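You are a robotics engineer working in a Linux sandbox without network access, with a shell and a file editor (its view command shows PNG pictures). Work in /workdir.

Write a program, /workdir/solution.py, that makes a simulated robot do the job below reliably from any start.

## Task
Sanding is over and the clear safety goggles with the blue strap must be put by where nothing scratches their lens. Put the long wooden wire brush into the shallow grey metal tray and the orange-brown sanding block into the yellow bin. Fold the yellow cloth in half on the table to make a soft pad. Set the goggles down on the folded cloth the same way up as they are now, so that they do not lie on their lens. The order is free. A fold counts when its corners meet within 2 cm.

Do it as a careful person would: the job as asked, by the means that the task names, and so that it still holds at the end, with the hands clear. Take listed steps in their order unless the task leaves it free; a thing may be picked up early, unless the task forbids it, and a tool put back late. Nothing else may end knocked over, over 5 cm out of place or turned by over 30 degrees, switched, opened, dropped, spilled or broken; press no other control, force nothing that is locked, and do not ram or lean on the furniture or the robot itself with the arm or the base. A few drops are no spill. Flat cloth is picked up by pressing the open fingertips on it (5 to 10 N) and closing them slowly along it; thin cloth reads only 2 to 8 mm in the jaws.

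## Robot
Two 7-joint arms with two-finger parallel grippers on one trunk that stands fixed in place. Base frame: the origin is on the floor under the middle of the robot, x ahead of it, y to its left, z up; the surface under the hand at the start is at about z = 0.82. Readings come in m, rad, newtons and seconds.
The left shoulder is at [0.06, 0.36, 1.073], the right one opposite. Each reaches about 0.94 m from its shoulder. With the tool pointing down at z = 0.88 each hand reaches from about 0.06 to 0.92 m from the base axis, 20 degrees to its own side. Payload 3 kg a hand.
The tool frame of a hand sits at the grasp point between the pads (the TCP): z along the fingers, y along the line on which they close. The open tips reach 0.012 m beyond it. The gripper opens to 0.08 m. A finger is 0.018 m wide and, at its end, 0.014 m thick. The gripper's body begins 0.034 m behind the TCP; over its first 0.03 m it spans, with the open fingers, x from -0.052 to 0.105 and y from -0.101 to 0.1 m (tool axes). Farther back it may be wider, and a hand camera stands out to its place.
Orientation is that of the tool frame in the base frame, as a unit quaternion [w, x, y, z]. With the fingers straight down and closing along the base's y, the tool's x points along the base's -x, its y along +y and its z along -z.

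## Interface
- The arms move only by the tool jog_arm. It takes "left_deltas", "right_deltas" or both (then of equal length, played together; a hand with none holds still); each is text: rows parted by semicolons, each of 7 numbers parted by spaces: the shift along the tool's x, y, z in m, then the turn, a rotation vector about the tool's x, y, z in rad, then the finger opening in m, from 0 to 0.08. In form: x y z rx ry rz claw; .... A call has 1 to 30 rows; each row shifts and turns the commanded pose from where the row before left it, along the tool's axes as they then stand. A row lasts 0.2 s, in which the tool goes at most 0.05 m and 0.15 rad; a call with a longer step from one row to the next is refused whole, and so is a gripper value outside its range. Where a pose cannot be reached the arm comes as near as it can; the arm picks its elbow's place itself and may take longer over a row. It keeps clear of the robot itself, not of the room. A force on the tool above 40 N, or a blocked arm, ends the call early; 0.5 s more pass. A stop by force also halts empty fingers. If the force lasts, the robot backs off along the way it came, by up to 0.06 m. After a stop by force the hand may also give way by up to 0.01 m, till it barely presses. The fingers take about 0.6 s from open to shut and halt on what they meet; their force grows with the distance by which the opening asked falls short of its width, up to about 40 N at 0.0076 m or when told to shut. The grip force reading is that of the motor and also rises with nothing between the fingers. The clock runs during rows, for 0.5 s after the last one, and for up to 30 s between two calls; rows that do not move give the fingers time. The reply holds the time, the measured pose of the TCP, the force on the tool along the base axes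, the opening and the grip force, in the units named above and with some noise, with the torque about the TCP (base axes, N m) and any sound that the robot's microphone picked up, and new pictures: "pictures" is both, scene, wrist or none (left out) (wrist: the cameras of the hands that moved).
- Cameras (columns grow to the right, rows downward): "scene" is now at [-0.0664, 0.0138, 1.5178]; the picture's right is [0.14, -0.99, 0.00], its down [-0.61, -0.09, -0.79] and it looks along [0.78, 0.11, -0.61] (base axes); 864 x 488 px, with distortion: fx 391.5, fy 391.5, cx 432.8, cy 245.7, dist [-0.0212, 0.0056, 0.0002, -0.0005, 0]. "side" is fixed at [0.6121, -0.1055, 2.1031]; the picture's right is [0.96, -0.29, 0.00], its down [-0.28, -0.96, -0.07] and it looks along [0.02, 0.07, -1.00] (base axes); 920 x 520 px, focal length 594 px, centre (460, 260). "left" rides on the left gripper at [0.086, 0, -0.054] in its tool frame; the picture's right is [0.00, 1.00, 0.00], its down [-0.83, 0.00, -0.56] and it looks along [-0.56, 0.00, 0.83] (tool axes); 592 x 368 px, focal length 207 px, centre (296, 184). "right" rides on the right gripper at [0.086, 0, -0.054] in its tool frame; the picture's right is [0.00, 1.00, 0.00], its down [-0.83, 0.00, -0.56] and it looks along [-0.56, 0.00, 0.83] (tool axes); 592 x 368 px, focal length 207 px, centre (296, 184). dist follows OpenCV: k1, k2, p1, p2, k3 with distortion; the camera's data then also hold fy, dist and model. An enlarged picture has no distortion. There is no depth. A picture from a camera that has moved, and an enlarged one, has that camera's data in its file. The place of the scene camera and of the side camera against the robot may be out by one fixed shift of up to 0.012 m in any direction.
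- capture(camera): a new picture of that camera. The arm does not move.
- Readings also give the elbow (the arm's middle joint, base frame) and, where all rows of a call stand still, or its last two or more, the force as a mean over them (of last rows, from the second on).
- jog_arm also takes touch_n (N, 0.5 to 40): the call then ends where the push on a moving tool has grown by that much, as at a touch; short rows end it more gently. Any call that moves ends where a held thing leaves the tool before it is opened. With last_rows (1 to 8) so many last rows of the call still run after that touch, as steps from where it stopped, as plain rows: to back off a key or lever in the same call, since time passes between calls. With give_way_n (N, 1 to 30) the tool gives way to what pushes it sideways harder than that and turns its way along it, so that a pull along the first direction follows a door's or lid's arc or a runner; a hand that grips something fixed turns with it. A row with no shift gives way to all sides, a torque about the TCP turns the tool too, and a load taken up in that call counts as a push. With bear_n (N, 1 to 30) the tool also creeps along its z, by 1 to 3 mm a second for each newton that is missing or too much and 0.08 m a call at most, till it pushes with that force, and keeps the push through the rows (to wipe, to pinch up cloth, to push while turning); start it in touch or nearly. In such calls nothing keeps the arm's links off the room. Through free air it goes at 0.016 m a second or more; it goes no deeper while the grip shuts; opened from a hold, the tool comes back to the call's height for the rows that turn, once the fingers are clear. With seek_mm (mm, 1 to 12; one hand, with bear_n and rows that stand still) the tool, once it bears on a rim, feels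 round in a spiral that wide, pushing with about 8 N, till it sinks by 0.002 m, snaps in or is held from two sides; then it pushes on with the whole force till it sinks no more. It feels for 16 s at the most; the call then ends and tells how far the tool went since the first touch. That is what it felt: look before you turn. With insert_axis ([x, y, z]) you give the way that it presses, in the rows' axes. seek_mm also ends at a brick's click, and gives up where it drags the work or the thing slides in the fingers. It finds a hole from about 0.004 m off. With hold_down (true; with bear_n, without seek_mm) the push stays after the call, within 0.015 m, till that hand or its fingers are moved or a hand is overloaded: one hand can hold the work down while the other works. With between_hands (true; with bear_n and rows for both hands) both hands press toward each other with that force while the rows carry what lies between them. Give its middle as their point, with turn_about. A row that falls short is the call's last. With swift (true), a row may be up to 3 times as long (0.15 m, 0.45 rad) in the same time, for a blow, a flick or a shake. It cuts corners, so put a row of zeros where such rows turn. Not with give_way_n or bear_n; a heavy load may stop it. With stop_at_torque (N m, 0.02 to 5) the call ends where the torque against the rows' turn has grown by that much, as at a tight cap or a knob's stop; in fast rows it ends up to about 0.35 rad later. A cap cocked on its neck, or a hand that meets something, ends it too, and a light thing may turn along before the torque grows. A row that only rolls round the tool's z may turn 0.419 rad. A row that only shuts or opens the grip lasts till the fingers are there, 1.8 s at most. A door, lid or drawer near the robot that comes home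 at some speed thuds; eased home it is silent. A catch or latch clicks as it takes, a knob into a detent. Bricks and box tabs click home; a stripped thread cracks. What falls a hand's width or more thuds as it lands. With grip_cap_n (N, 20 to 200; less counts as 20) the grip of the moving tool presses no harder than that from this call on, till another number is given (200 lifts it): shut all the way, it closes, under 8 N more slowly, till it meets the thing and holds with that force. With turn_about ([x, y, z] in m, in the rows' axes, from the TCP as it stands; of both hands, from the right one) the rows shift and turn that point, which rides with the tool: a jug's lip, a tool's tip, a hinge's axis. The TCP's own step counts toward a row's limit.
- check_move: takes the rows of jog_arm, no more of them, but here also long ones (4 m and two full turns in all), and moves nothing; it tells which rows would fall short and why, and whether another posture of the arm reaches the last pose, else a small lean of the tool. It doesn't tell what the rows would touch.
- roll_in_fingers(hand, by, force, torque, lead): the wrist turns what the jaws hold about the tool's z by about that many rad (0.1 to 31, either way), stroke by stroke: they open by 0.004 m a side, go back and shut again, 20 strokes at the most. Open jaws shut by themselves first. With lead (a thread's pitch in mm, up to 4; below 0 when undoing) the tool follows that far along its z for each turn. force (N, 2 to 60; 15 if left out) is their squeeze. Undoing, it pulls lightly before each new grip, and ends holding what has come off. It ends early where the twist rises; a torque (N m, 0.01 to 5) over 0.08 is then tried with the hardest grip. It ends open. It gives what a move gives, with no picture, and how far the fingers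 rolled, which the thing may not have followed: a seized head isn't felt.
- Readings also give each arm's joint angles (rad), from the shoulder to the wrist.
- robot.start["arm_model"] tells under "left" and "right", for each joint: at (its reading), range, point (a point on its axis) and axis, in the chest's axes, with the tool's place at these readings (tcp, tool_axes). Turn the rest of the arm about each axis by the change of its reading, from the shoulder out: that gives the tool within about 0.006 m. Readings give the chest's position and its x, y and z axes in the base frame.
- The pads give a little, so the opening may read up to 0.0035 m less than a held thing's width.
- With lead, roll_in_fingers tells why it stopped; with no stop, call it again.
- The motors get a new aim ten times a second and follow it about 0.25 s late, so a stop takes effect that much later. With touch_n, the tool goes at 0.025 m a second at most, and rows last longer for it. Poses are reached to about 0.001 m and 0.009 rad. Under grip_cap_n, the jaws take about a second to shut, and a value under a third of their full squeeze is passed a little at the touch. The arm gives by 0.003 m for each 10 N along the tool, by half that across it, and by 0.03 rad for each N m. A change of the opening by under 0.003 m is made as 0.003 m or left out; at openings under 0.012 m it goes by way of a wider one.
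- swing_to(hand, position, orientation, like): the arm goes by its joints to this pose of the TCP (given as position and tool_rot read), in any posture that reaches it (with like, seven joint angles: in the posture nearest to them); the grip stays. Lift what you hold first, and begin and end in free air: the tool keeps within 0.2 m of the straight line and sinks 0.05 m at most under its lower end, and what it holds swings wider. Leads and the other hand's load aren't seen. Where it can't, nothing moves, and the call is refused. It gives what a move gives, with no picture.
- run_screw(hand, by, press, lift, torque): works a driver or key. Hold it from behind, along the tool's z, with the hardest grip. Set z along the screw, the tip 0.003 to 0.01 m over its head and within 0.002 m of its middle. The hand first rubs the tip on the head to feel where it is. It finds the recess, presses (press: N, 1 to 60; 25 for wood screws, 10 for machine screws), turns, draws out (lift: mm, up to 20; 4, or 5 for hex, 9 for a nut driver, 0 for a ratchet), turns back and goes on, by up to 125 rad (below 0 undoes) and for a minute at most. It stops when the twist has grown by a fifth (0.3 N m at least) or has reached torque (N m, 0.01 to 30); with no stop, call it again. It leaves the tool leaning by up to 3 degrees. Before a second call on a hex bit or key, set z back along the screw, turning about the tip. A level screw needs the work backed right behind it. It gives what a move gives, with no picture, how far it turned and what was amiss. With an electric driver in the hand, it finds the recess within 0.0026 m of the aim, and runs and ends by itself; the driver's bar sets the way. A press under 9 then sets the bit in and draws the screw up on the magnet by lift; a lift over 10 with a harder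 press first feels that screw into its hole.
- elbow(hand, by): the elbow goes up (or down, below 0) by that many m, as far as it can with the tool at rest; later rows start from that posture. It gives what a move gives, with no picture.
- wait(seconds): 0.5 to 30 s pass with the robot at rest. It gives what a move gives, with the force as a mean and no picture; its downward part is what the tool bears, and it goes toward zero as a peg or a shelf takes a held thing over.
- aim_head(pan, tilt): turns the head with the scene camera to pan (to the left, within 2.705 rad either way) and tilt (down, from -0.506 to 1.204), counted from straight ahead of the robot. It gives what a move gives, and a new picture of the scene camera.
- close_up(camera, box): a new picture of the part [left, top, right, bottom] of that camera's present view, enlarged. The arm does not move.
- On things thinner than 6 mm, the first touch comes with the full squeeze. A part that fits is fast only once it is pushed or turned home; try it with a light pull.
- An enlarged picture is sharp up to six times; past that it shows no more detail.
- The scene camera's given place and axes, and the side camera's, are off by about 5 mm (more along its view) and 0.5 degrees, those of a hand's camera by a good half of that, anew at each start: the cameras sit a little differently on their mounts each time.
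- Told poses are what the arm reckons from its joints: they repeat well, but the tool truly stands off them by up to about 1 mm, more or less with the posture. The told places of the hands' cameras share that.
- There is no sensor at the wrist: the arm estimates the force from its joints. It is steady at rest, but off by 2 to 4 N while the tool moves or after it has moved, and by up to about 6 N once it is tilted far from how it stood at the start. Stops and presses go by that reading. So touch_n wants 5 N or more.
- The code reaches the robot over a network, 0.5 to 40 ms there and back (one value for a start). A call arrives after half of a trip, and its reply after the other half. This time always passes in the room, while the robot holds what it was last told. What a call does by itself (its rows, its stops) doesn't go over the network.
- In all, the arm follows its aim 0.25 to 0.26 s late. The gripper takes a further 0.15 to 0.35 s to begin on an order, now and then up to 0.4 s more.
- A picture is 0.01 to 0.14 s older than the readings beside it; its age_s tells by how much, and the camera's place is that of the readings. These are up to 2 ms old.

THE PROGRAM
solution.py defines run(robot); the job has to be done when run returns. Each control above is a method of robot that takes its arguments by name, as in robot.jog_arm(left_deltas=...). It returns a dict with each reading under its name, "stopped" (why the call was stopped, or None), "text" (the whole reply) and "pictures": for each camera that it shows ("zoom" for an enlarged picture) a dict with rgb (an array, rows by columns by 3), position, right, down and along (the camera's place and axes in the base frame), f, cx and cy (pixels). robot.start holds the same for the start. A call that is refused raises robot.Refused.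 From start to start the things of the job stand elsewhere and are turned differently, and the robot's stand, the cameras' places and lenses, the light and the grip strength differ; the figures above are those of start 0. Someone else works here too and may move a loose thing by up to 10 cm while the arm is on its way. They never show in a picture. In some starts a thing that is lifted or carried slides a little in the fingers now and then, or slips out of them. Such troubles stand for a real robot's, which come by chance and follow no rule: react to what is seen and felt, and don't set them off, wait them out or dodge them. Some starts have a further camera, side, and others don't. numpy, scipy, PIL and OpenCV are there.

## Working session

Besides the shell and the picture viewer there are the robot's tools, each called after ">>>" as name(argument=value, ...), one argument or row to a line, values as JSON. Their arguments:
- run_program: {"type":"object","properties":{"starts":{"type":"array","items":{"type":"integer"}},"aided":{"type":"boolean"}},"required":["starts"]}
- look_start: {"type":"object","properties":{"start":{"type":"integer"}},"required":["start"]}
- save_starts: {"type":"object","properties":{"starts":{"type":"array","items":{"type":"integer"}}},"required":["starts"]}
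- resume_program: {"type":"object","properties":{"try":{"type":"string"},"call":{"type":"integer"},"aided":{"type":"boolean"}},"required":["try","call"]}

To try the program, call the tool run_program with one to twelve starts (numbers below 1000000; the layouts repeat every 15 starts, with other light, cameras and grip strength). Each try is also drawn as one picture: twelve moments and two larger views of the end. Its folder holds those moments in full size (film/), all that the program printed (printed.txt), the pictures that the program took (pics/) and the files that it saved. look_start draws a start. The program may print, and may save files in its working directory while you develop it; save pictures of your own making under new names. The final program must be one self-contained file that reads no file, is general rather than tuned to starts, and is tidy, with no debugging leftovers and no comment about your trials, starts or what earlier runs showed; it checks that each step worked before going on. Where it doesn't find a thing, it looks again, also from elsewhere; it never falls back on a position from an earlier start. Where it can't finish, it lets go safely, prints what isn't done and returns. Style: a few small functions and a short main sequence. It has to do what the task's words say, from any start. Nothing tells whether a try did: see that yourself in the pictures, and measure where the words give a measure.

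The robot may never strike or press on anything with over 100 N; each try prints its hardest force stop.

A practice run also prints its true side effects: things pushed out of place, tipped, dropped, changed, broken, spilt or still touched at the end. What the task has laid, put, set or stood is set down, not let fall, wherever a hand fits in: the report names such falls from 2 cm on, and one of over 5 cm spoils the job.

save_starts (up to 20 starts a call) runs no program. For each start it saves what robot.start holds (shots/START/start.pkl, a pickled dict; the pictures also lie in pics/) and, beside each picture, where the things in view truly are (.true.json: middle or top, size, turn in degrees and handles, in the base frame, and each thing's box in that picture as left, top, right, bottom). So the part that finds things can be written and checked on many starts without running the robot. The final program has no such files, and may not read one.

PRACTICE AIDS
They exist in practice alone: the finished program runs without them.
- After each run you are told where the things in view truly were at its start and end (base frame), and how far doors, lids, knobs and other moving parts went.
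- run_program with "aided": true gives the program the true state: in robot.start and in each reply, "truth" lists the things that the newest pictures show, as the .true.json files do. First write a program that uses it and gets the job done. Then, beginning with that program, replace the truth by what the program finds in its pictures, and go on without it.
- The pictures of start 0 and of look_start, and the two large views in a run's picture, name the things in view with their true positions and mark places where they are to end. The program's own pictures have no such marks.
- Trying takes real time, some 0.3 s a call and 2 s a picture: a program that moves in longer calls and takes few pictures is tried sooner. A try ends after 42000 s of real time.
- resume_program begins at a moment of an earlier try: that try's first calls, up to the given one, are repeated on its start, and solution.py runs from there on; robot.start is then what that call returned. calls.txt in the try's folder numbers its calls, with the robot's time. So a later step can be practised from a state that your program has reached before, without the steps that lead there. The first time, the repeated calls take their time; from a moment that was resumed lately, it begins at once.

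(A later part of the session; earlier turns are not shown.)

```bash
cd /workdir; wc -l solution.py dev/p*.py; cat dev/build.sh; cat dev/p6_job.py
```

```text
  1103 solution.py
   106 dev/p1_shapes.py
   151 dev/p2_see.py
   181 dev/p3_move.py
   128 dev/p4_plan.py
   150 dev/p5_bench.py
   242 dev/p6_job.py
   121 dev/p7_cloth.py
    24 dev/p8_main.py
    15 dev/pinches.py
  2221 total
cd /workdir/dev && cat p1_*.py p2_*.py p3_*.py p4_*.py p5_*.py p6_*.py p7_*.py p8_*.py > main.py
if [ "$1" = dev ]; then cat main.py devlog.py > ../solution.py; fi
if [ "$1" = final ]; then cp main.py ../solution.py; fi


# ---------------------------------------------------------------- taking and putting

Load = namedtuple("Load", "name grip height parts points")


def handle_of(bench, name):
    return EDGE_HANDLE if bench.shapes[name].solid is BLOCK_ON_EDGE else HANDLES[name]


def planner(bench, name, handle, own_heights=0):
    """Gives a function that finds a grip's best pose at some spots, among the other things as they now stand."""
    maps = [np.maximum(heights, own_heights) for heights in bench.maps(CLEARANCES, name)]
    points = hand_points(handle.opening)
    return lambda grip, spots, taking=False: best_pose(grip, spots, maps, points, bench.failed, taking)


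def ranked(plans):
    """The plans that can be had, best first, with their grips' awkwardness counted in."""
    plans = [plan._replace(cost=plan.cost + awkwardness(plan.grip)) for plan in plans if np.isfinite(plan.cost)]
    return sorted(plans, key=lambda plan: plan.cost)


def ways_to_take(bench, name, grips):
    """Plans for taking a thing where it lies. Mere fingertips can be set on it at any yaw, also near its ends."""
    best = planner(bench, name, grips[0].handle, grown(height_map(bench.parts(name)), 2) + 0.002)
    spots = np.r_[bench.places[name], 0, 0][None]
    if grips[0].handle is FINGERTIPS:
        spots = np.array([[*placed([along, 0, 0], bench.places[name])[:2], yaw, 0, abs(along) / 0.012]
                          for along in HANDLES[name].along[::3] for yaw in np.radians(np.arange(-90, 90, 15))])
    return ranked(best(grip, spots, taking=True) for grip in grips)


def relay_spots(bench, name, grip):
    """Free spots from which this grip can take the thing."""
    best, spots = planner(bench, name, grip.handle), bench.free_spots(name, grip.hand)
    spots[:, 4] = [best(grip, spot[None], taking=True).cost for spot in spots]
    return cheapest_spots(spots, 80)


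def with_drag(bench, name, plan):
    """Adds the spot, a straight and free way off, where the thing is best gripped, or else lies nearest."""
    hand, handle, points = plan.grip.hand, handle_of(bench, name), hand_points(FINGERTIPS.opening)
    lengths, yaws = combos(np.arange(0, 0.11, 0.02), np.radians(np.arange(0, 360, 15))).T
    shifts = np.c_[lengths * np.cos(yaws), lengths * np.sin(yaws), np.zeros((len(yaws), 4))]
    poses, places = plan.pose + shifts, bench.places[name] + shifts[:, :3]
    room, rise = bench.room(name, places), rises(hand, poses, points, bench.maps([0.004], name))[0]
    free = (room > min(room[0], 0.01) - 0.003) & (rise < 0.001) & (stretch(hand, poses + HOVER) < 0.714)
    free = np.logical_and.accumulate(free.reshape(len(set(lengths)), -1)).ravel() & (lengths > 0)
    spots, best = as_spots(places, room, hand)[free], planner(bench, name, handle)
    ends = [best(grip, spots, taking=True) for grip in grips_of(handle._replace(along=(0,))) if free.any()]
    ends = [(end.cost, end.spot) for end in ranked(ends)] + [(30 + spot[4], spot) for spot in spots]
    cost, spot = min(ends, key=lambda end: end[0], default=(np.inf, None))
    return plan._replace(cost=plan.cost + cost, spot=spot)


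def plan_dragging(bench, name):
    """The best drag. A thing that lies in or on another is not dragged."""
    plans = ranked(with_drag(bench, name, plan) for plan in ways_to_take(bench, name, grips_of(FINGERTIPS))[:12])
    if not plans or bench.room(name, bench.places[name][None])[0] < -0.03:
        raise Trouble(f"no hand reaches the {name}")
    return plans[0]


def plan_taking(bench, name):
    """The best grip for the whole way, or else for putting the thing by to grip it anew, or else for dragging it."""
    grips = grips_of(handle_of(bench, name))
    best, takes = planner(bench, name, grips[0].handle), ways_to_take(bench, name, grips)
    if not takes:
        return plan_dragging(bench, name)

    def cheapest(plans, spots):
        return min((plan._replace(cost=plan.cost + best(plan.grip, spots).cost) for plan in plans),
                   key=lambda plan: plan.cost)

    there = goal_spots(name, bench.places[GOALS[name].name])
    direct = cheapest(takes, there)
    if direct.cost > 7:
        lasts = ranked(best(grip, there) for grip in grips)
        if not lasts:
            raise Trouble(f"no pose reaches the {GOALS[name].name}")
        spots = relay_spots(bench, name, lasts[0].grip)
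        relay = cheapest(takes[:25], spots)
        if relay.cost + lasts[0].cost + 2.5 < direct.cost:
            return relay._replace(relay=spots)
    return direct if np.isfinite(direct.cost) else plan_dragging(bench, name)


def plan_putting(bench, hand, spots):
    load = bench.held[hand]
    if spots is None:
        spots = goal_spots(load.name, bench.places[GOALS[load.name].name])
    plan = planner(bench, load.name, load.grip.handle)(load.grip, spots + [0, 0, 0, load.height, 0])
    if not np.isfinite(plan.cost):
        raise Trouble(f"no pose to set the {load.name} down")
    return plan


def hover_over(bench, name):
    """Hovers over the planned grip and looks again, until what it sees no longer changes the plan."""
    arms, plan = bench.arms, plan_taking(bench, name)
    for _ in range(4):
        hand, shape = plan.grip.hand, bench.shapes[name]
        arms.travel({OTHER[hand]: WATCH[OTHER[hand]]})
        arms.travel({hand: plan.pose + HOVER})
        if not bench.look(hand, [name]):
            bench.failed.append(plan.pose)
            raise Trouble(f"the {name} is not seen from above")
        for same in ways_to_take(bench, name, [plan.grip]):
            if close(same.pose, plan.pose, 0.025, 0.3) and bench.shapes[name] is shape:
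                arms.claw[hand] = plan.grip.handle.opening
                arms.go({hand: [same.pose + HOVER]})
                return plan._replace(pose=same.pose)
        plan = plan_taking(bench, name)
    raise Trouble("the plan keeps changing")


def drag(bench, name, plan):
    """Draws a thing to where it can be gripped, with the fingertips pressed on its top."""
    arms, hand, plan = bench.arms, plan.grip.hand, with_drag(bench, name, plan)
    if plan.spot is None or not 0.003 < arms.lower(hand, plan.pose - HOVER * 0.11) < 0.02:
        bench.failed.append(plan.pose)
        arms.go({hand: [plan.pose + HOVER]}, 0.025)
        raise Trouble(f"the fingertips could not draw the {name}")
    pressed, way = arms.pose(hand) - HOVER * 0.015, np.r_[plan.spot[:2] - bench.places[name][:2], 0, 0, 0, 0]
    arms.move({hand: [pressed, pressed + way]}, 0.006)
    arms.go({hand: [pressed + way + HOVER]}, 0.025)


def take(bench, name, plan):
    """Goes down, grips the thing and checks that it is in the jaws."""
    arms, hand, handle = bench.arms, plan.grip.hand, plan.grip.handle
    short = arms.lower(hand, plan.pose)
    if short > 0.015:
        bench.failed.append(plan.pose)
        raise Trouble(f"the hand met something on its way down to the {name}")
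    arms.grip({hand: 0}, grip_cap_n=handle.squeeze)
    if not handle.widths[0] < arms.width(hand) < handle.widths[1]:
        raise Trouble(f"the jaws missed the {name}")
    level = plan.pose * [1, 1, 1, 1, 0, 1] + [0, 0, short, 0, 0, 0]
    box = placed(box_points(bench.shapes[name]), bench.places[name])
    *parts, points = [(part - level[:3]) @ axes_of(level) for part in bench.parts(name) + [box]]
    bench.held[hand] = Load(name, plan.grip, level[2] - TABLE - handle.height, parts, points)
    bench.unsettled.add(name)


def carry(bench, hand, pose):
    """Brings the load over a pose by the way that lets it stay lowest, just clear of what stands there."""
    load, start, maps = bench.held[hand], bench.arms.pose(hand), bench.maps([0.02])
    points, ways = np.r_[hand_points(load.grip.handle.opening), load.points], []
    for reach in (0.68, 0.74, 0.8, 0.62):
        way = spaced([route(hand, start, pose, reach)], 0.027)[0] * [1, 1, 0, 1, 1, 1]
        heights = np.maximum(rises(hand, way, points, maps)[0] + 0.013, pose[2] + 0.021)
        rows = np.arange(len(way))
        way[:, 2] = np.max(np.minimum(heights, pose[2] + 0.14) - 0.027 * abs(rows - rows[:, None]), axis=1)
        ways.append((np.sum(heights - pose[2]) + 9 * (stretch(hand, way).max() > 0.714), way))
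    bench.arms.go({hand: min(ways, key=lambda way: way[0])[1]})
    if bench.arms.width(hand) < load.grip.handle.widths[0]:
        raise Trouble("it slipped out of the jaws")


def put(bench, hand, spots):
    """Sets the held thing down on one of these spots, or without any in its goal, and lets go."""
    arms, name = bench.arms, bench.held[hand].name
    for _ in range(3):
        carry(bench, hand, plan_putting(bench, hand, spots).pose)
        if spots is None:
            bench.look(hand, [GOALS[name].name])
        plan = plan_putting(bench, hand, spots)
        carry(bench, hand, plan.pose)
        if arms.lower(hand, plan.pose - HOVER * 0.02) < 0.021:
            arms.grip({hand: plan.grip.handle.opening})
            bench.places[name] = plan.spot[:3]
            bench.unsettled.discard(bench.held.pop(hand).name)
            return arms.go({hand: [plan.pose + HOVER]}, 0.025)
        bench.failed.append(plan.pose)
    raise Trouble(f"something is in the way under the {name}")


def still_holds(bench, hand):
    if hand in bench.held:
        bench.arms.grip({hand: 0})
        if bench.arms.width(hand) < 0.008:
            del bench.held[hand]
    return hand in bench.held


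def unload(bench, hand):
    """Sets down what is still in the jaws: on a free spot if one is in reach, or else straight below."""
    arms = bench.arms
    with contextlib.suppress(Trouble):
        if still_holds(bench, hand):
            put(bench, hand, bench.free_spots(bench.held[hand].name, hand))
    if still_holds(bench, hand):
        arms.move({hand: [np.r_[arms.pose(hand)[:2], TABLE + 0.02, arms.pose(hand)[3:]]]}, 0.004, touch_n=6)


def let_go(bench):
    """Leaves both hands empty, open and clear of the bench."""
    arms = bench.arms
    for hand in HANDS:
        with contextlib.suppress(Trouble):
            unload(bench, hand)
        bench.held.pop(hand, None)
        with contextlib.suppress(Trouble):
            if arms.claw[hand] < 0.03:
                arms.grip({hand: OPEN})
            if arms.pose(hand)[2] < TABLE + 0.14:
                arms.move({hand: [arms.pose(hand) + HOVER]}, 0.025)


def in_goal(bench, name):
    goal = GOALS[name]
    return margin(name, bench.places[name], bench.places[goal.name]) > -goal.slack


def put_away(bench, name):
    """Brings a thing to its goal, in as many grips as it takes, until it has been set down and is seen there."""
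    pair = [name, GOALS[name].name]
    if "pad" in pair and bench.fold_gap is None:
        raise Trouble("the cloth is not folded")
    troubles, seen = [f"the {name} is not seen in its place"], all(each in bench.places for each in pair)
    for tries_left in range(10, -1, -1):
        if not seen:
            bench.survey(pair, from_nearer=troubles.count(troubles[-1]) % 2 == 0)
        if in_goal(bench, name) and not (name in bench.unsettled and tries_left):
            return
        if not tries_left:
            raise Trouble(troubles[-1])
        try:
            plan = hover_over(bench, name)
            if plan.grip.handle is FINGERTIPS:
                drag(bench, name, plan)
            else:
                take(bench, name, plan)
                put(bench, plan.grip.hand, plan.relay)
            seen = bench.look(plan.grip.hand, pair if in_goal(bench, name) else [name])
        except Trouble as trouble:
            print(f"{name}: {trouble}")
            troubles, seen = troubles + [str(trouble)], False
            let_go(bench)
```

```bash
cd /workdir; cat dev/t_moved.py
```

```text
"""Things shifted by up to 10 cm: is there a way to the goal?"""
import sys,collections; sys.path.insert(0,'/workdir/dev')
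from t_near import *
tot=collections.Counter()
for s in eval(sys.argv[1]):
    b=mk(s); rng=np.random.default_rng(s+50); P0=dict(b.places)
    for name in sys.argv[3].split(','):
        k=0
        while k<int(sys.argv[2]):
            b.places=dict(P0); a=rng.uniform(0,6.3); r=rng.uniform(.04,.1); p=P0[name]+[r*np.cos(a),r*np.sin(a),rng.uniform(-.4,.4)]
            if name=='goggles': c=b.places.pop('cloth'); b.places['pad']=c+[0.05,0,0]
            if name!='block': b.places['block']=b.places['bin'].copy()
            P=dict(b.places); b.places.pop('cloth',0)
            if b.room(name,p[None])[0]<0.003: continue
            b.places=P; b.places[name]=p; k+=1; ok,out=simulate(b,name); tot[name,ok]+=1; tot[name,'drag']+=any('drag' in o for o in out)
            if not ok or len(out)>3: print(s,name,p.round(3),ok,*out,flush=True)
print(tot)
```

```bash
cd /workdir; cat dev/p1_shapes.py dev/p2_see.py
```

```text
"""Brush into the tray, block into the bin, cloth folded in half, goggles onto the cloth.

Things are found by fitting their outlines to the hand cameras' pictures. Grips and set-downs
are chosen against a height map of the bench, and each step is checked with a new look.
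A thing's place is (x, y, yaw); a hand's pose is (x, y, z, yaw, roll, pitch).
"""
import contextlib
import itertools
from collections import namedtuple

import cv2
import numpy as np
from scipy.ndimage import maximum_filter
from scipy.spatial.transform import Rotation

HANDS = ("left", "right")
SIDE = {"left": 1, "right": -1}
OTHER = {"left": "right", "right": "left"}
TABLE = 0.82
OPEN = 0.08


class Trouble(Exception):
    """A step did not go as planned."""


# ---------------------------------------------------------------- shapes

def combos(*values):
    return np.array(list(itertools.product(*values)), float)


def slab(x, y, bottom, top):
    return combos((-x, x), (-y, y), (bottom, top))


def walls(outline, depth=None):
    """Upright panels that hang from a line of points, down to the bench or by a given depth."""
    top = np.array(outline, float)
    foot = top * [1, 1, 0] if depth is None else top - [0, 0, depth]
    return [np.r_[top[i:i + 2], foot[i:i + 2]] for i in range(len(top) - 1)]


def mirrored(half):
    return [(-x, y, z) for x, y, z in half[::-1]] + list(half)


BLOCK = [np.r_[slab(0.054, 0.032, 0.004, 0.027), slab(0.047, 0.025, 0.027, 0.035)]]
BLOCK_ON_EDGE = [slab(0.054, 0.016, 0.002, 0.067)]
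BRUSH = [np.r_[slab(0.115, 0.014, 0.026, 0.034), slab(0.111, 0.01, 0.022, 0.038)]]
TRAY_RIM = mirrored([(0, 0.0835, 0.035), (0.1285, 0.0835, 0.035), (0.1285, -0.0835, 0.035), (0, -0.0835, 0.035)])
BIN = walls(mirrored([(0, 0.11, 0.1), (0.075, 0.11, 0.1), (0.075, -0.055, 0.1), (0.075, -0.073, 0.083),
                      (0.075, -0.092, 0.067), (0.075, -0.11, 0.05), (0, -0.11, 0.05)]))
BIN_SIDES = [np.r_[combos((x,), (-0.11, 0.11), (0.047,)), combos((x,), (-0.055, 0.11), (0.096,))]
             for x in (-0.075, 0.075)]
BIN_FACES = BIN_SIDES + [combos((-0.075, 0.075), (0.11,), (0.047, 0.096)), slab(0.075, 0.11, 0, 0.047)]
STRAP = walls(mirrored([(0.016, 0.078, 0.026), (0.044, 0.069, 0.029), (0.066, 0.052, 0.034),
                        (0.079, 0.026, 0.042), (0.079, -0.002, 0.0485)]), 0.02)
FRAME = [np.array(mirrored([(0.035, -0.032, 0.077), (0.035, -0.078, 0.077)]))] + [
    combos((side * 0.035, side * 0.08), (-0.07, -0.005), (0, 0.074)) for side in (-1, 1)]
CLOTH = [slab(0.13, 0.13, 0, 0.002)]
PAD = [slab(0.0625, 0.13, 0, 0.006)]

# The parts that show the colour, their extra thickness, the parts that are in the hand's way,
# the turn after which the thing looks the same, and the overlap that counts as having seen it.
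Shape = namedtuple("Shape", "colour coloured thickness solid period least_fit")
SHAPES = {
    "brush": Shape("wood", BRUSH, 0, BRUSH, np.pi, 0.5),
    "block": Shape("orange", BLOCK, 0, BLOCK, np.pi, 0.5),
    "goggles": Shape("blue", STRAP, 0.0021, STRAP + FRAME, 2 * np.pi, 0.53),
    "tray": Shape("bright line", walls(TRAY_RIM, 0.001), 0.003, walls(TRAY_RIM), np.pi, 0.45),
    "bin": Shape("deep yellow", BIN_FACES, 0, BIN, 2 * np.pi, 0.55),
    "cloth": Shape("yellow", CLOTH, 0, CLOTH, np.pi / 2, 0.7),
    "pad": Shape("yellow", PAD, 0, PAD, np.pi, 0.45),
}
TOPPLED = {  # the other ways that a thing may lie after a fall
    "brush": [SHAPES["brush"]._replace(coloured=[slab(0.115, 0.006, 0.016, 0.028)])],
    "block": [Shape("orange or red", parts, 0, parts, np.pi, 0.5) for parts in (BLOCK_ON_EDGE, BLOCK)],
}


def turned(points, yaw):
    c, s = np.cos(yaw), np.sin(yaw)
    return np.asarray(points) @ np.array([[c, s, 0], [-s, c, 0], [0, 0, 1]])


def placed(points, place):
    return turned(points, place[2]) + [place[0], place[1], TABLE]


def wrapped(angle, period=2 * np.pi):
    return (angle + period / 2) % period - period / 2


def close(pose, other, distance, angle):
    return np.linalg.norm(pose[:3] - other[:3]) < distance and np.abs(wrapped(pose[3:] - other[3:])).max() < angle


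def fill(image, points, value=1):
    hull = cv2.convexHull(np.round(np.clip(points, -3000, 3000) * 8).astype(np.int32))
    cv2.fillConvexPoly(image, hull, value, shift=3)


def grown(image, cells):
    return cv2.dilate(image, cv2.getStructuringElement(cv2.MORPH_ELLIPSE, (2 * cells + 1,) * 2))


# ---------------------------------------------------------------- seeing

COLOURS = {  # ranges of hue (degrees from yellow toward red), chroma and lightness, against the bench's grey
    "wood": ((19, 55), (0.12, 0.38), (0.45, 9)),
    "orange": ((25, 55), (0.33, 0.95), (0.25, 9)),
    "orange or red": ((25, 85), (0.4, 0.95), (-0.5, 9)),
    "yellow": ((-10, 23), (0.42, 1.0), (-0.3, 9)),
    "bright yellow": ((-10, 30), (0.42, 9), (0.25, 9)),
    "deep yellow": ((-10, 30), (0.76, 9), (-9, 9)),
    "blue": ((175, 245), (0.17, 9), (-9, 9)),
}

Fit = namedtuple("Fit", "quality covered place shape")


def tints(rgb):
    red, green, blue = np.log(cv2.GaussianBlur(rgb.astype(np.float32), (0, 0), 0.6) + 8).transpose(2, 0, 1)
    return np.dstack([red - green, green - blue, red])


def grey_of(picture):
    """The camera's colour cast and exposure, from its darker neutral pixels."""
    pixels = tints(picture["rgb"])
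    neutral = (np.hypot(pixels[..., 0], pixels[..., 1]) < 0.45) & (picture["rgb"].max(2) < 245)
    return np.percentile(pixels[neutral], 30, axis=0).astype(np.float32)


def between(values, limits, softness):
    return np.clip(np.minimum(values - limits[0], limits[1] - values) / softness + 0.5, 0, 1)


class View:
    """One undistorted picture, with the parts blanked that the hands and their loads hide."""

    def __init__(self, picture, grey, hiding=()):
        self.eye = np.array(picture["position"], float)
        lens = [[picture["f"], 0, picture["cx"]], [0, picture["f"], picture["cy"]], [0, 0, 1]]
        self.camera = np.array(lens) @ np.array([picture["right"], picture["down"], picture["along"]])
        red, yellow, self.light = (tints(picture["rgb"]) - grey).transpose(2, 0, 1).copy()
        self.hue, self.chroma = (np.degrees(np.arctan2(red, yellow)) + 90) % 360 - 90, np.hypot(red, yellow)
        self.washed_out = between(picture["rgb"][..., 0].astype(np.float32), (243, 999), 12) * (self.chroma < 0.6)
        hidden = np.zeros(red.shape, np.uint8)
        for part in hiding:
            rays = (part - self.eye) @ self.camera.T
            if rays[:, 2].max() > 0:
                fill(hidden, rays[:, :2] / np.maximum(rays[:, 2:], 0.005))
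        self.clear = 1 - grown(hidden, 6).astype(np.float32)

    def likeness(self, colour):
        if colour == "bright line":
            ridge = cv2.morphologyEx(self.light, cv2.MORPH_TOPHAT, np.ones((7, 7)))
            return grown(between(ridge, (0.25, 9), 0.4) * between(self.chroma, (-1, 0.2), 0.1), 1) * self.clear
        hue, chroma, light = COLOURS[colour]
        return (between(self.hue, (hue[0] - 28 * self.washed_out, hue[1]), 8)
                * between(self.chroma, chroma, min(chroma[0] / 2, 0.2)) * between(self.light, light, 0.4) * self.clear)

    def from_above(self, image, corner, size, z, cell=0.001):
        """The image laid onto the level z, with columns along x and rows along y."""
        plane = np.c_[[cell, 0, 0], [0, cell, 0], np.r_[corner, z] - self.eye]
        return cv2.warpPerspective(image.astype(np.float32), self.camera @ plane, size,
                                   flags=cv2.WARP_INVERSE_MAP | cv2.INTER_LINEAR)

    def outline(self, parts, place, corner, size, z, cell, thickness=0.0):
        """How from_above shows these parts if they stand at this place."""
        image = np.zeros(size[::-1], np.uint8)
        for part in parts:
            rays = placed(part, place) - self.eye
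            points = self.eye[:2] + rays[:, :2] * (z - self.eye[2]) / np.minimum(rays[:, 2:], -0.01)
            fill(image, (points - corner) / cell)
        return grown(image, round(thickness / cell))


def half_span(view, shape, near, z):
    """How far the outline can reach from the thing's middle, as seen from above."""
    rays = np.vstack([placed(np.vstack(shape.coloured), (*near, yaw)) for yaw in np.arange(0, 6.3, 0.4)]) - view.eye
    return min(np.abs(view.eye[:2] + rays[:, :2] * (z - view.eye[2]) / rays[:, 2:] - near).max() + 0.025, 0.35)


def search(view, shape, likeness, near, radius, z, cell=0.004):
    """Rough places within radius of near, with the best fitting ones first."""
    half, shift = int(half_span(view, shape, near, z) / cell), int(radius / cell)
    side = 2 * (half + shift) + 1
    fine = (view.from_above(image, near - (half + shift + 0.375) * cell, (4 * side,) * 2, z, cell / 4)
            for image in (likeness, view.clear))
    colour, clear = (cv2.resize(image, (side, side), interpolation=cv2.INTER_AREA) for image in fine)
    corner, size = near - half * cell, (2 * half + 1,) * 2
    yaws, overlaps = np.arange(0, shape.period, np.radians(5)), []
    for yaw in yaws:
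        inside = np.float32(view.outline(shape.coloured, (*near, yaw), corner, size, z, cell, shape.thickness))
        round_it = grown(inside, 3) - inside
        union = cv2.matchTemplate(np.dstack([0.4 + 0.6 * clear, colour]), np.dstack([inside, round_it]), cv2.TM_CCORR)
        overlaps.append(cv2.matchTemplate(colour, inside, cv2.TM_CCORR) / (union + 1))
    overlaps = np.array(overlaps)
    peaks = np.argwhere(overlaps == maximum_filter(overlaps, (1, 15, 15)))
    turn, row, column = peaks[np.argsort(-overlaps[tuple(peaks.T)])[:1500]].T
    return np.c_[near + (np.c_[column, row] - shift) * cell, yaws[turn]]


def refine(view, shape, likeness, place, z, cell=0.001):
    """Nudges a place until the outline covers the most colour."""
    half = int((half_span(view, shape, place[:2], z) + 0.02) / cell)
    corner, size = place[:2] - half * cell, (2 * half + 1,) * 2
    colour, clear = (view.from_above(image, corner, size, z, cell) for image in (likeness, view.clear))
    gain = colour - 0.3 * clear

    def outline(at, parts=shape.coloured):
        return view.outline(parts, at, corner, size, z, cell, shape.thickness)

    def covered(at):
        inside = outline(at)
        return cv2.mean(gain, inside)[0] * cv2.countNonZero(inside)

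    best = covered(place)
    for step in (0.004, 0.002, 0.001, 0.0005):
        for _ in range(12):
            tries = place + step * np.r_[np.eye(3), -np.eye(3)] * [1, 1, 12]
            scores = [covered(at) for at in tries]
            if max(scores) <= best:
                break
            best, place = max(scores), tries[np.argmax(scores)]
    purity = np.sum(colour * grown(outline(place), 4)) / (np.sum(colour * grown(outline(place), 18)) + 1)
    parts = [outline(place, [part]) for part in shape.coloured]
    shown = np.abs([cv2.mean(colour + 0.25 * (1 - clear), part)[0] for part in parts])
    weights = np.sqrt([cv2.countNonZero(part) + 1 for part in parts])
    return Fit(purity * np.average(np.sqrt(shown), weights=weights) ** 2, best, place, shape)


def distinct(rows, differ, count):
    """The first rows that differ from all that were picked before them."""
    while len(rows) and count:
        yield rows[0]
        rows, count = rows[differ(rows, rows[0])], count - 1


def locate(view, shape, near, radius, far_edge):
    """The best fit on the bench near a place: at the likeliest spots, each turned several ways."""
    likeness, z = view.likeness(shape.colour), TABLE + np.vstack(shape.coloured)[:, 2].mean()
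    unmoved = refine(view, shape, likeness, near, z)
    fits = [unmoved._replace(quality=unmoved.quality + 0.03, covered=unmoved.covered * 1.02)]
    spots = search(view, shape, likeness, near[:2], radius, z)[:, :2]
    spots = spots[spots[:, 0] < far_edge]
    for spot in distinct(spots, lambda a, b: np.linalg.norm(a - b, axis=1) > 0.1, round(12 * radius)):
        places = search(view, shape, likeness, spot, 0.06, z)
        places = distinct(places, lambda a, b: abs(wrapped(a[:, 2] - b[2], shape.period)) > 0.9, 4)
        fits += [refine(view, shape, likeness, place, z) for place in places]
    likeliest = max(fits, key=lambda fit: fit.quality * (fit.place[0] < far_edge - 0.02))
    rivals = [fit for fit in fits if np.linalg.norm(fit.place[:2] - likeliest.place[:2]) < 0.07]
    best = max(rivals, key=lambda fit: fit.covered)
    place = np.r_[best.place[:2], near[2] + wrapped(best.place[2] - near[2], shape.period)]
    return best._replace(quality=best.quality * (place[0] < far_edge - 0.02), place=place)
```

```bash
cd /workdir; cat dev/p3_move.py dev/p4_plan.py
```

```text
# ---------------------------------------------------------------- moving

DOWN = np.diag([-1.0, 1.0, -1.0])
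HOVER = np.array([0, 0, 0.13, 0, 0, 0])


def prism(section, half_width):
    return np.array([(x, y, z) for x, z in section for y in (-half_width, half_width)])


BODY = combos((-0.021, 0.021), (-0.101, 0.101), (-0.11, -0.034))
NECK = slab(0.055, 0.055, -0.3, -0.11)
WRIST = np.vstack([turned([(0.09 * np.sin(arc), 0, -0.06 * np.cos(arc)) for arc in np.arange(-1.4, 1.5, 0.1)], yaw)
                   for yaw in np.radians((0, 45, 90, 135))])  # its underside, round its middle
FITTINGS = [combos((-0.052, -0.031), (-0.016, 0.016), (-0.08, -0.043)),
            prism([(0.075, -0.061), (0.094, -0.049), (0.091, -0.085), (0.11, -0.072)], 0.014),
            prism([(0.028, -0.087), (0.08, -0.067), (0.028, -0.097), (0.08, -0.077)], 0.006)]


def fingers(opening):
    section = [(0, 0.012), (0.014, 0.012), (0, -0.034), (0.028, -0.034)]
    return [np.array([(x, side * (opening / 2 + y), z) for y, z in section for x in (-0.009, 0.009)])
            for side in (-1, 1)]


def edge_points(boxes, spacing=0.009):
    edges = [(box[i], box[i | bit]) for box in boxes for i in range(8) for bit in (1, 2, 4) if not i & bit]
    points = np.vstack([np.linspace(a, b, int(np.linalg.norm(a - b) / spacing) + 2) for a, b in edges])
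    return np.unique(points.round(4), axis=0)


def hand_points(opening):
    return edge_points([BODY] + FITTINGS + fingers(opening))


def box_points(shape):
    """Points along the edges of the box round a thing, from the bench up."""
    points = np.vstack(shape.solid)
    return edge_points([combos(*np.c_[points.min(0) * [1, 1, 0], points.max(0)])], 0.02)


def axes_of(poses):
    """Tool axes. At yaw 0 the camera is on the robot's side; pitch raises the camera."""
    return Rotation.from_euler("ZXY", poses[..., 3:]).as_matrix() @ DOWN


def shoulder(hand):
    return np.array([0.06, 0.36 * SIDE[hand], 1.073])


def twist(hand, poses):
    """How far the last joint is from the middle of its range."""
    out = poses[..., :2] - shoulder(hand)[:2]
    return wrapped(poses[..., 3] - np.arctan2(out[..., 1], out[..., 0]) + SIDE[hand] * np.pi / 4)


def unwound(hand, pose):
    out = pose[:2] - shoulder(hand)[:2]
    return np.r_[pose[:3], np.arctan2(out[1], out[0]) - SIDE[hand] * np.pi / 4 + twist(hand, pose), pose[4:]]


def wrist(hand, poses):
    """The middle of the wrist, which lies beside the tool's axis, toward the shoulder."""
    fingers_way = axes_of(poses)[..., 2]
    behind = poses[..., :3] - 0.207 * fingers_way
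    aside = np.cross(fingers_way, np.cross(shoulder(hand) - behind, fingers_way))
    return behind + 0.088 * aside / np.linalg.norm(aside, axis=-1, keepdims=True)


def stretch(hand, poses):
    """Distance from the shoulder to the wrist, which a straight arm makes 0.719."""
    return np.linalg.norm(wrist(hand, poses) - shoulder(hand), axis=-1)


def route(hand, start, goal, reach=0.68):
    """The poses on the way to a goal. Far moves and wide turns are made within this reach, off the back wall."""
    def drawn_in(pose):
        out = pose[:2] - shoulder(hand)[:2]
        return np.r_[shoulder(hand)[:2] + out * min(1, reach / np.linalg.norm(out)), pose[2:]]

    middle = [start, goal] if close(start, goal, 0.15, 0.5) else [drawn_in(start), drawn_in(goal)]
    return np.array([unwound(hand, pose) for pose in (start, *middle, goal)])


def spaced(ways, step):
    """The ways, cut alike into rows that are no longer than step."""
    legs = np.abs([np.diff(way, axis=0) for way in ways])
    counts = np.ceil(np.maximum(np.linalg.norm(legs[..., :3], axis=-1) / step, legs[..., 3:].sum(-1) / 0.14).max(0))
    return [np.vstack([way[:1]] + [np.linspace(a, b, int(count) + 1)[1:] for a, b, count in zip(way, way[1:], counts)])
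            for way in ways]


def as_text(rows):
    return "; ".join(" ".join(f"{value:.5f}" for value in row) for row in rows)


class Arms:
    """Both arms' latest readings, and their moves."""

    def __init__(self, robot):
        self.robot, self.state = robot, robot.start
        self.claw = dict.fromkeys(HANDS, OPEN)

    def pose(self, hand):
        w, x, y, z = self.state[hand + "_tool_rot"]
        turn = Rotation.from_quat([x, y, z, w]) * Rotation.from_matrix(DOWN)
        return unwound(hand, np.r_[self.state[hand + "_position"], turn.as_euler("ZXY")])

    def width(self, hand):
        return self.state[hand + "_grip_width"]

    def jog(self, rows, **options):
        """Plays each hand's rows. Gives the reason if they were stopped."""
        for first in range(0, len(next(iter(rows.values()))), 30):
            texts = {hand + "_deltas": as_text(rows[hand][first:first + 30]) for hand in rows}
            try:
                self.state = self.robot.jog_arm(**texts, **options)
            except self.robot.Refused as refusal:
                raise Trouble(refusal)
            if "left the tool" in str(self.state["stopped"]):
                raise Trouble("it slipped out of the jaws")
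            if self.state["stopped"]:
                return self.state["stopped"]

    def move(self, paths, step=0.04, **options):
        """Takes each hand through its poses in straight lines. Gives the reason if that was stopped."""
        ways = [np.array([self.pose(hand)] + [unwound(hand, pose) for pose in path]) for hand, path in paths.items()]
        rows = {}
        for hand, way in zip(paths, spaced(ways, step)):
            poses = np.r_[way, way[-1:]]
            axes = Rotation.from_matrix(axes_of(poses))
            back = axes[:-1].inv()
            shifts, turns = back.apply(np.diff(poses[:, :3], axis=0)), (back * axes[1:]).as_rotvec()
            rows[hand] = np.c_[shifts, turns, [self.claw[hand]] * len(shifts)]
        return self.jog(rows, **options)

    def go(self, paths, step=0.04):
        """A move through free air, which has to arrive."""
        for _ in range(2):
            stopped = self.move(paths, step)
            if stopped:
                raise Trouble(stopped)
            if all(close(self.pose(hand), path[-1], 0.005, 0.06) for hand, path in paths.items()):
                return
            paths = {hand: path[-1:] for hand, path in paths.items()}
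        raise Trouble("an arm did not get to its pose")

    def travel(self, goals):
        """Goes to poses above the bench, straight up first."""
        paths = {}
        for hand, goal in goals.items():
            start, goal = self.pose(hand), np.array(goal, float)
            if not close(start, goal, 0.005, 0.03):
                start[2] = max(start[2], min(goal[2], TABLE + 0.16))
                paths[hand] = route(hand, start, goal)
        if paths:
            self.go(paths)

    def relax(self):
        """Swings an arm back to its first posture, at the same pose, if its elbow has wandered off."""
        for hand in HANDS:
            if abs(self.state[hand + "_joint angles"][2]) > 0.7:
                with contextlib.suppress(self.robot.Refused):
                    self.state = self.robot.swing_to(hand=hand, position=self.state[hand + "_position"],
                                                     orientation=self.state[hand + "_tool_rot"],
                                                     like=self.robot.start[hand + "_joint angles"])

    def lower(self, hand, pose):
        """Goes down to a pose, slowly at the end, or until a touch is felt twice. Gives how far above it that was."""
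        self.move({hand: [pose + HOVER * 0.15]}, 0.005, touch_n=8)
        for touch in (5, 8):
            if self.pose(hand)[2] > pose[2] + 0.006:
                self.move({hand: [pose]}, 0.002, touch_n=touch)
        return self.pose(hand)[2] - pose[2]

    def grip(self, openings, **options):
        self.claw.update(openings)
        self.jog({hand: [[0] * 6 + [opening]] * 2 for hand, opening in openings.items()}, **options)


# ---------------------------------------------------------------- choosing grips and spots

MAP_CORNER, MAP_SIZE, MAP_CELL = np.array([0.2, -1.0]), (550, 900), 0.002
CLEARANCES, CLEARANCE_COSTS = (0.014, 0.008, 0.004), np.array([[0], [1], [3]])  # room left round the hand

# Where a thing is gripped (across, height), the top of the gripped faces, how far along it the grip may lie,
# the jaws' opening, the widths that it may read, the squeeze, and how far the hand may pitch and roll.
Handle = namedtuple("Handle", "across height top along opening widths squeeze pitches rolls")
HANDLES = {
    "brush": Handle(0, 0.025, 0.038, np.linspace(-0.08, 0.08, 7), OPEN, (0.01, 0.043), 200,
                    (-15, 0, 12, 24, 36, 48), (8, 16, 24)),
    "block": Handle(0, 0.023, 0.031, np.linspace(-0.036, 0.036, 7), OPEN, (0.028, 0.073), 200,
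                    (-12, 0, 10, 20, 30, 40, 50), (5, 10, 15, 20)),
    "goggles": Handle(-0.057, 0.066, 0.076, (0,), 0.07, (0.015, 0.055), 20, (0, 15, 30), (8,)),
}
EDGE_HANDLE = HANDLES["block"]._replace(height=0.054, top=0.066, opening=0.058, widths=(0.028, 0.045))
FINGERTIPS = Handle(0, 0.037, 0.035, (-0.008, 0), 0.012, (0, 0), 200, (-35, -25, 0, 25, 35, 45, 55), (15, 30))

# Where a thing goes: into or onto what, that one's inner half size and floor height, the thing's feet,
# how far over the edge they may seem to be, and the spots there to choose from.
Goal = namedtuple("Goal", "name half_size floor feet slack spots")
GOALS = {
    "brush": Goal("tray", (0.127, 0.082), 0.004, slab(0.115, 0.014, 0, 0), 0.003,
                  combos((0,), (-0.03, 0, 0.03), np.radians((-24, -12, 0, 12, 24, 156, 168, 180, 192, 204)))),
    "block": Goal("bin", (0.072, 0.107), 0.004, slab(0.056, 0.034, 0, 0), 0.03,
                  np.r_[combos((-0.005, 0, 0.005), np.arange(-0.06, 0.01, 0.012), (0, np.pi)),
                        combos((0,), (-0.03, 0.03), (np.pi / 2, -np.pi / 2))]),
    "goggles": Goal("pad", (0.0625, 0.13), 0.004, np.array([(-0.04, -0.045, 0), (0.04, -0.045, 0), (0, 0.075, 0)]),
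                    0.003, combos((0,), (0,), (0, np.pi))),
}

Grip = namedtuple("Grip", "hand handle flip along pitch")
Plan = namedtuple("Plan", "cost grip pose spot relay", defaults=[None])  # relay: spots to put it by on, for a new grip


def map_cells(points):
    cells = np.clip(((points[..., :2] - MAP_CORNER) / MAP_CELL + 0.5).astype(int), 0, np.array(MAP_SIZE) - 1)
    return cells[..., 1], cells[..., 0]


def height_map(parts):
    heights = np.zeros(MAP_SIZE[::-1], np.float32)
    for part in sorted(parts, key=lambda part: part[:, 2].max()):
        fill(heights, (part[:, :2] - MAP_CORNER) / MAP_CELL, part[:, 2].max())
    return heights


def margin(name, place, goal_place):
    """How far inside its goal's edges a thing's feet are."""
    feet = turned(placed(GOALS[name].feet, place) - [*goal_place[:2], 0], -goal_place[2])
    return np.min(GOALS[name].half_size - np.abs(feet[:, :2]))


def goal_spots(name, goal_place):
    """Rows of (x, y, yaw, floor height, cost)."""
    goal = GOALS[name]
    places = [np.r_[placed([*spot[:2], 0], goal_place)[:2], goal_place[2] + spot[2]] for spot in goal.spots]
    margins = np.array([margin(name, place, goal_place) for place in places])
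    return np.c_[places, [goal.floor] * len(places), np.maximum(0.018 - margins, 0) / 0.005][margins > 0.007]


def as_spots(places, room, hand):
    """Spots on the bench, which cost more where they are far from this hand's shoulder or have little room."""
    reach = np.linalg.norm(places[:, :2] - shoulder(hand)[:2], axis=1)
    return np.c_[places, 0 * room, np.maximum(reach - 0.74, 0) / 0.025 + np.maximum(0.035 - room, 0) / 0.01]


def cheapest_spots(spots, count):
    return spots[np.argsort(spots[:, 4])[:count]]


def fingertips(poses):
    """From the TCP to where the nearly shut fingers touch a level top."""
    tips = np.vstack(fingers(FINGERTIPS.opening)) @ axes_of(poses).transpose(0, 2, 1)
    lowest = tips[..., 2:] < tips[..., 2:].min(1, keepdims=True) + 0.001
    return np.sum(tips * lowest, 1) / lowest.sum(1)


def hand_poses(grip, spots):
    """The hand's poses, at each roll, for a thing at these spots, with what each costs by itself."""
    handle = grip.handle
    rolls = np.radians(np.r_[0, handle.rolls, np.negative(handle.rolls)])
    spots, roll = np.repeat(spots, len(rolls), 0), np.tile(rolls, len(spots))
    x, y, yaw, floor, cost = spots.T
    poses = np.c_[x + grip.along * np.cos(yaw) - handle.across * np.sin(yaw),
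                  y + grip.along * np.sin(yaw) + handle.across * np.cos(yaw),
                  TABLE + floor + handle.height, yaw + grip.flip, roll, np.full(len(x), grip.pitch)]
    if handle is FINGERTIPS:
        poses[:, :3] -= fingertips(poses)
    reach = np.maximum(stretch(grip.hand, poses), stretch(grip.hand, poses + HOVER))
    wound = abs(twist(grip.hand, poses))
    cost = cost + (roll / 0.22) ** 2 + np.maximum(reach - 0.69, 0) / 0.015 + np.maximum(wound - 2, 0)
    usable = (reach < 0.714) & (wound < 2.55)
    return poses[usable], cost[usable], spots[usable]


def rises(hand, poses, points, maps):
    """How far each pose has to be raised for these points of the tool and the wrist to clear each height map."""
    points = poses[:, None, :3] + points @ axes_of(poses).transpose(0, 2, 1)
    points = np.hstack([points, wrist(hand, poses)[:, None] + WRIST])
    cells = map_cells(points)
    return np.maximum([(heights[cells] - points[..., 2]).max(1, initial=0) for heights in maps], 0)


def best_pose(grip, spots, maps, points, failed, taking):
    """The cheapest way for this grip to take a thing from a spot, or to set it down at one of several."""
    handle = grip.handle
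    poses, cost, spots = hand_poses(grip, spots)
    if not len(poses):
        return Plan(np.inf, grip, None, None)
    for pose in failed:
        cost = cost + 4 * (np.abs(wrapped(poses - pose)[:, [0, 1, 3, 4, 5]] * [15, 15, 1, 1, 1]).max(1) < 0.15)
    rise = rises(grip.hand, poses, points, maps)
    higher_tip = handle.height - 0.012 + handle.widths[1] / 2 * np.abs(np.sin(poses[:, 4]))
    most_rise = handle.top - 0.003 - higher_tip if taking else 0.042
    cost = np.where(rise <= most_rise, cost + CLEARANCE_COSTS + rise / 0.004, np.inf)
    level, best = np.unravel_index(np.argmin(cost), cost.shape)
    return Plan(cost[level, best], grip, poses[best] + [0, 0, rise[level, best], 0, 0, 0], spots[best])


def grips_of(handle):
    return [Grip(hand, handle, flip, along, np.radians(pitch))
            for hand, flip, along, pitch in itertools.product(HANDS, (0, np.pi), handle.along, handle.pitches)]


def awkwardness(grip):
    return (grip.along / 0.06) ** 2 + (grip.pitch / 0.6) ** 2
```

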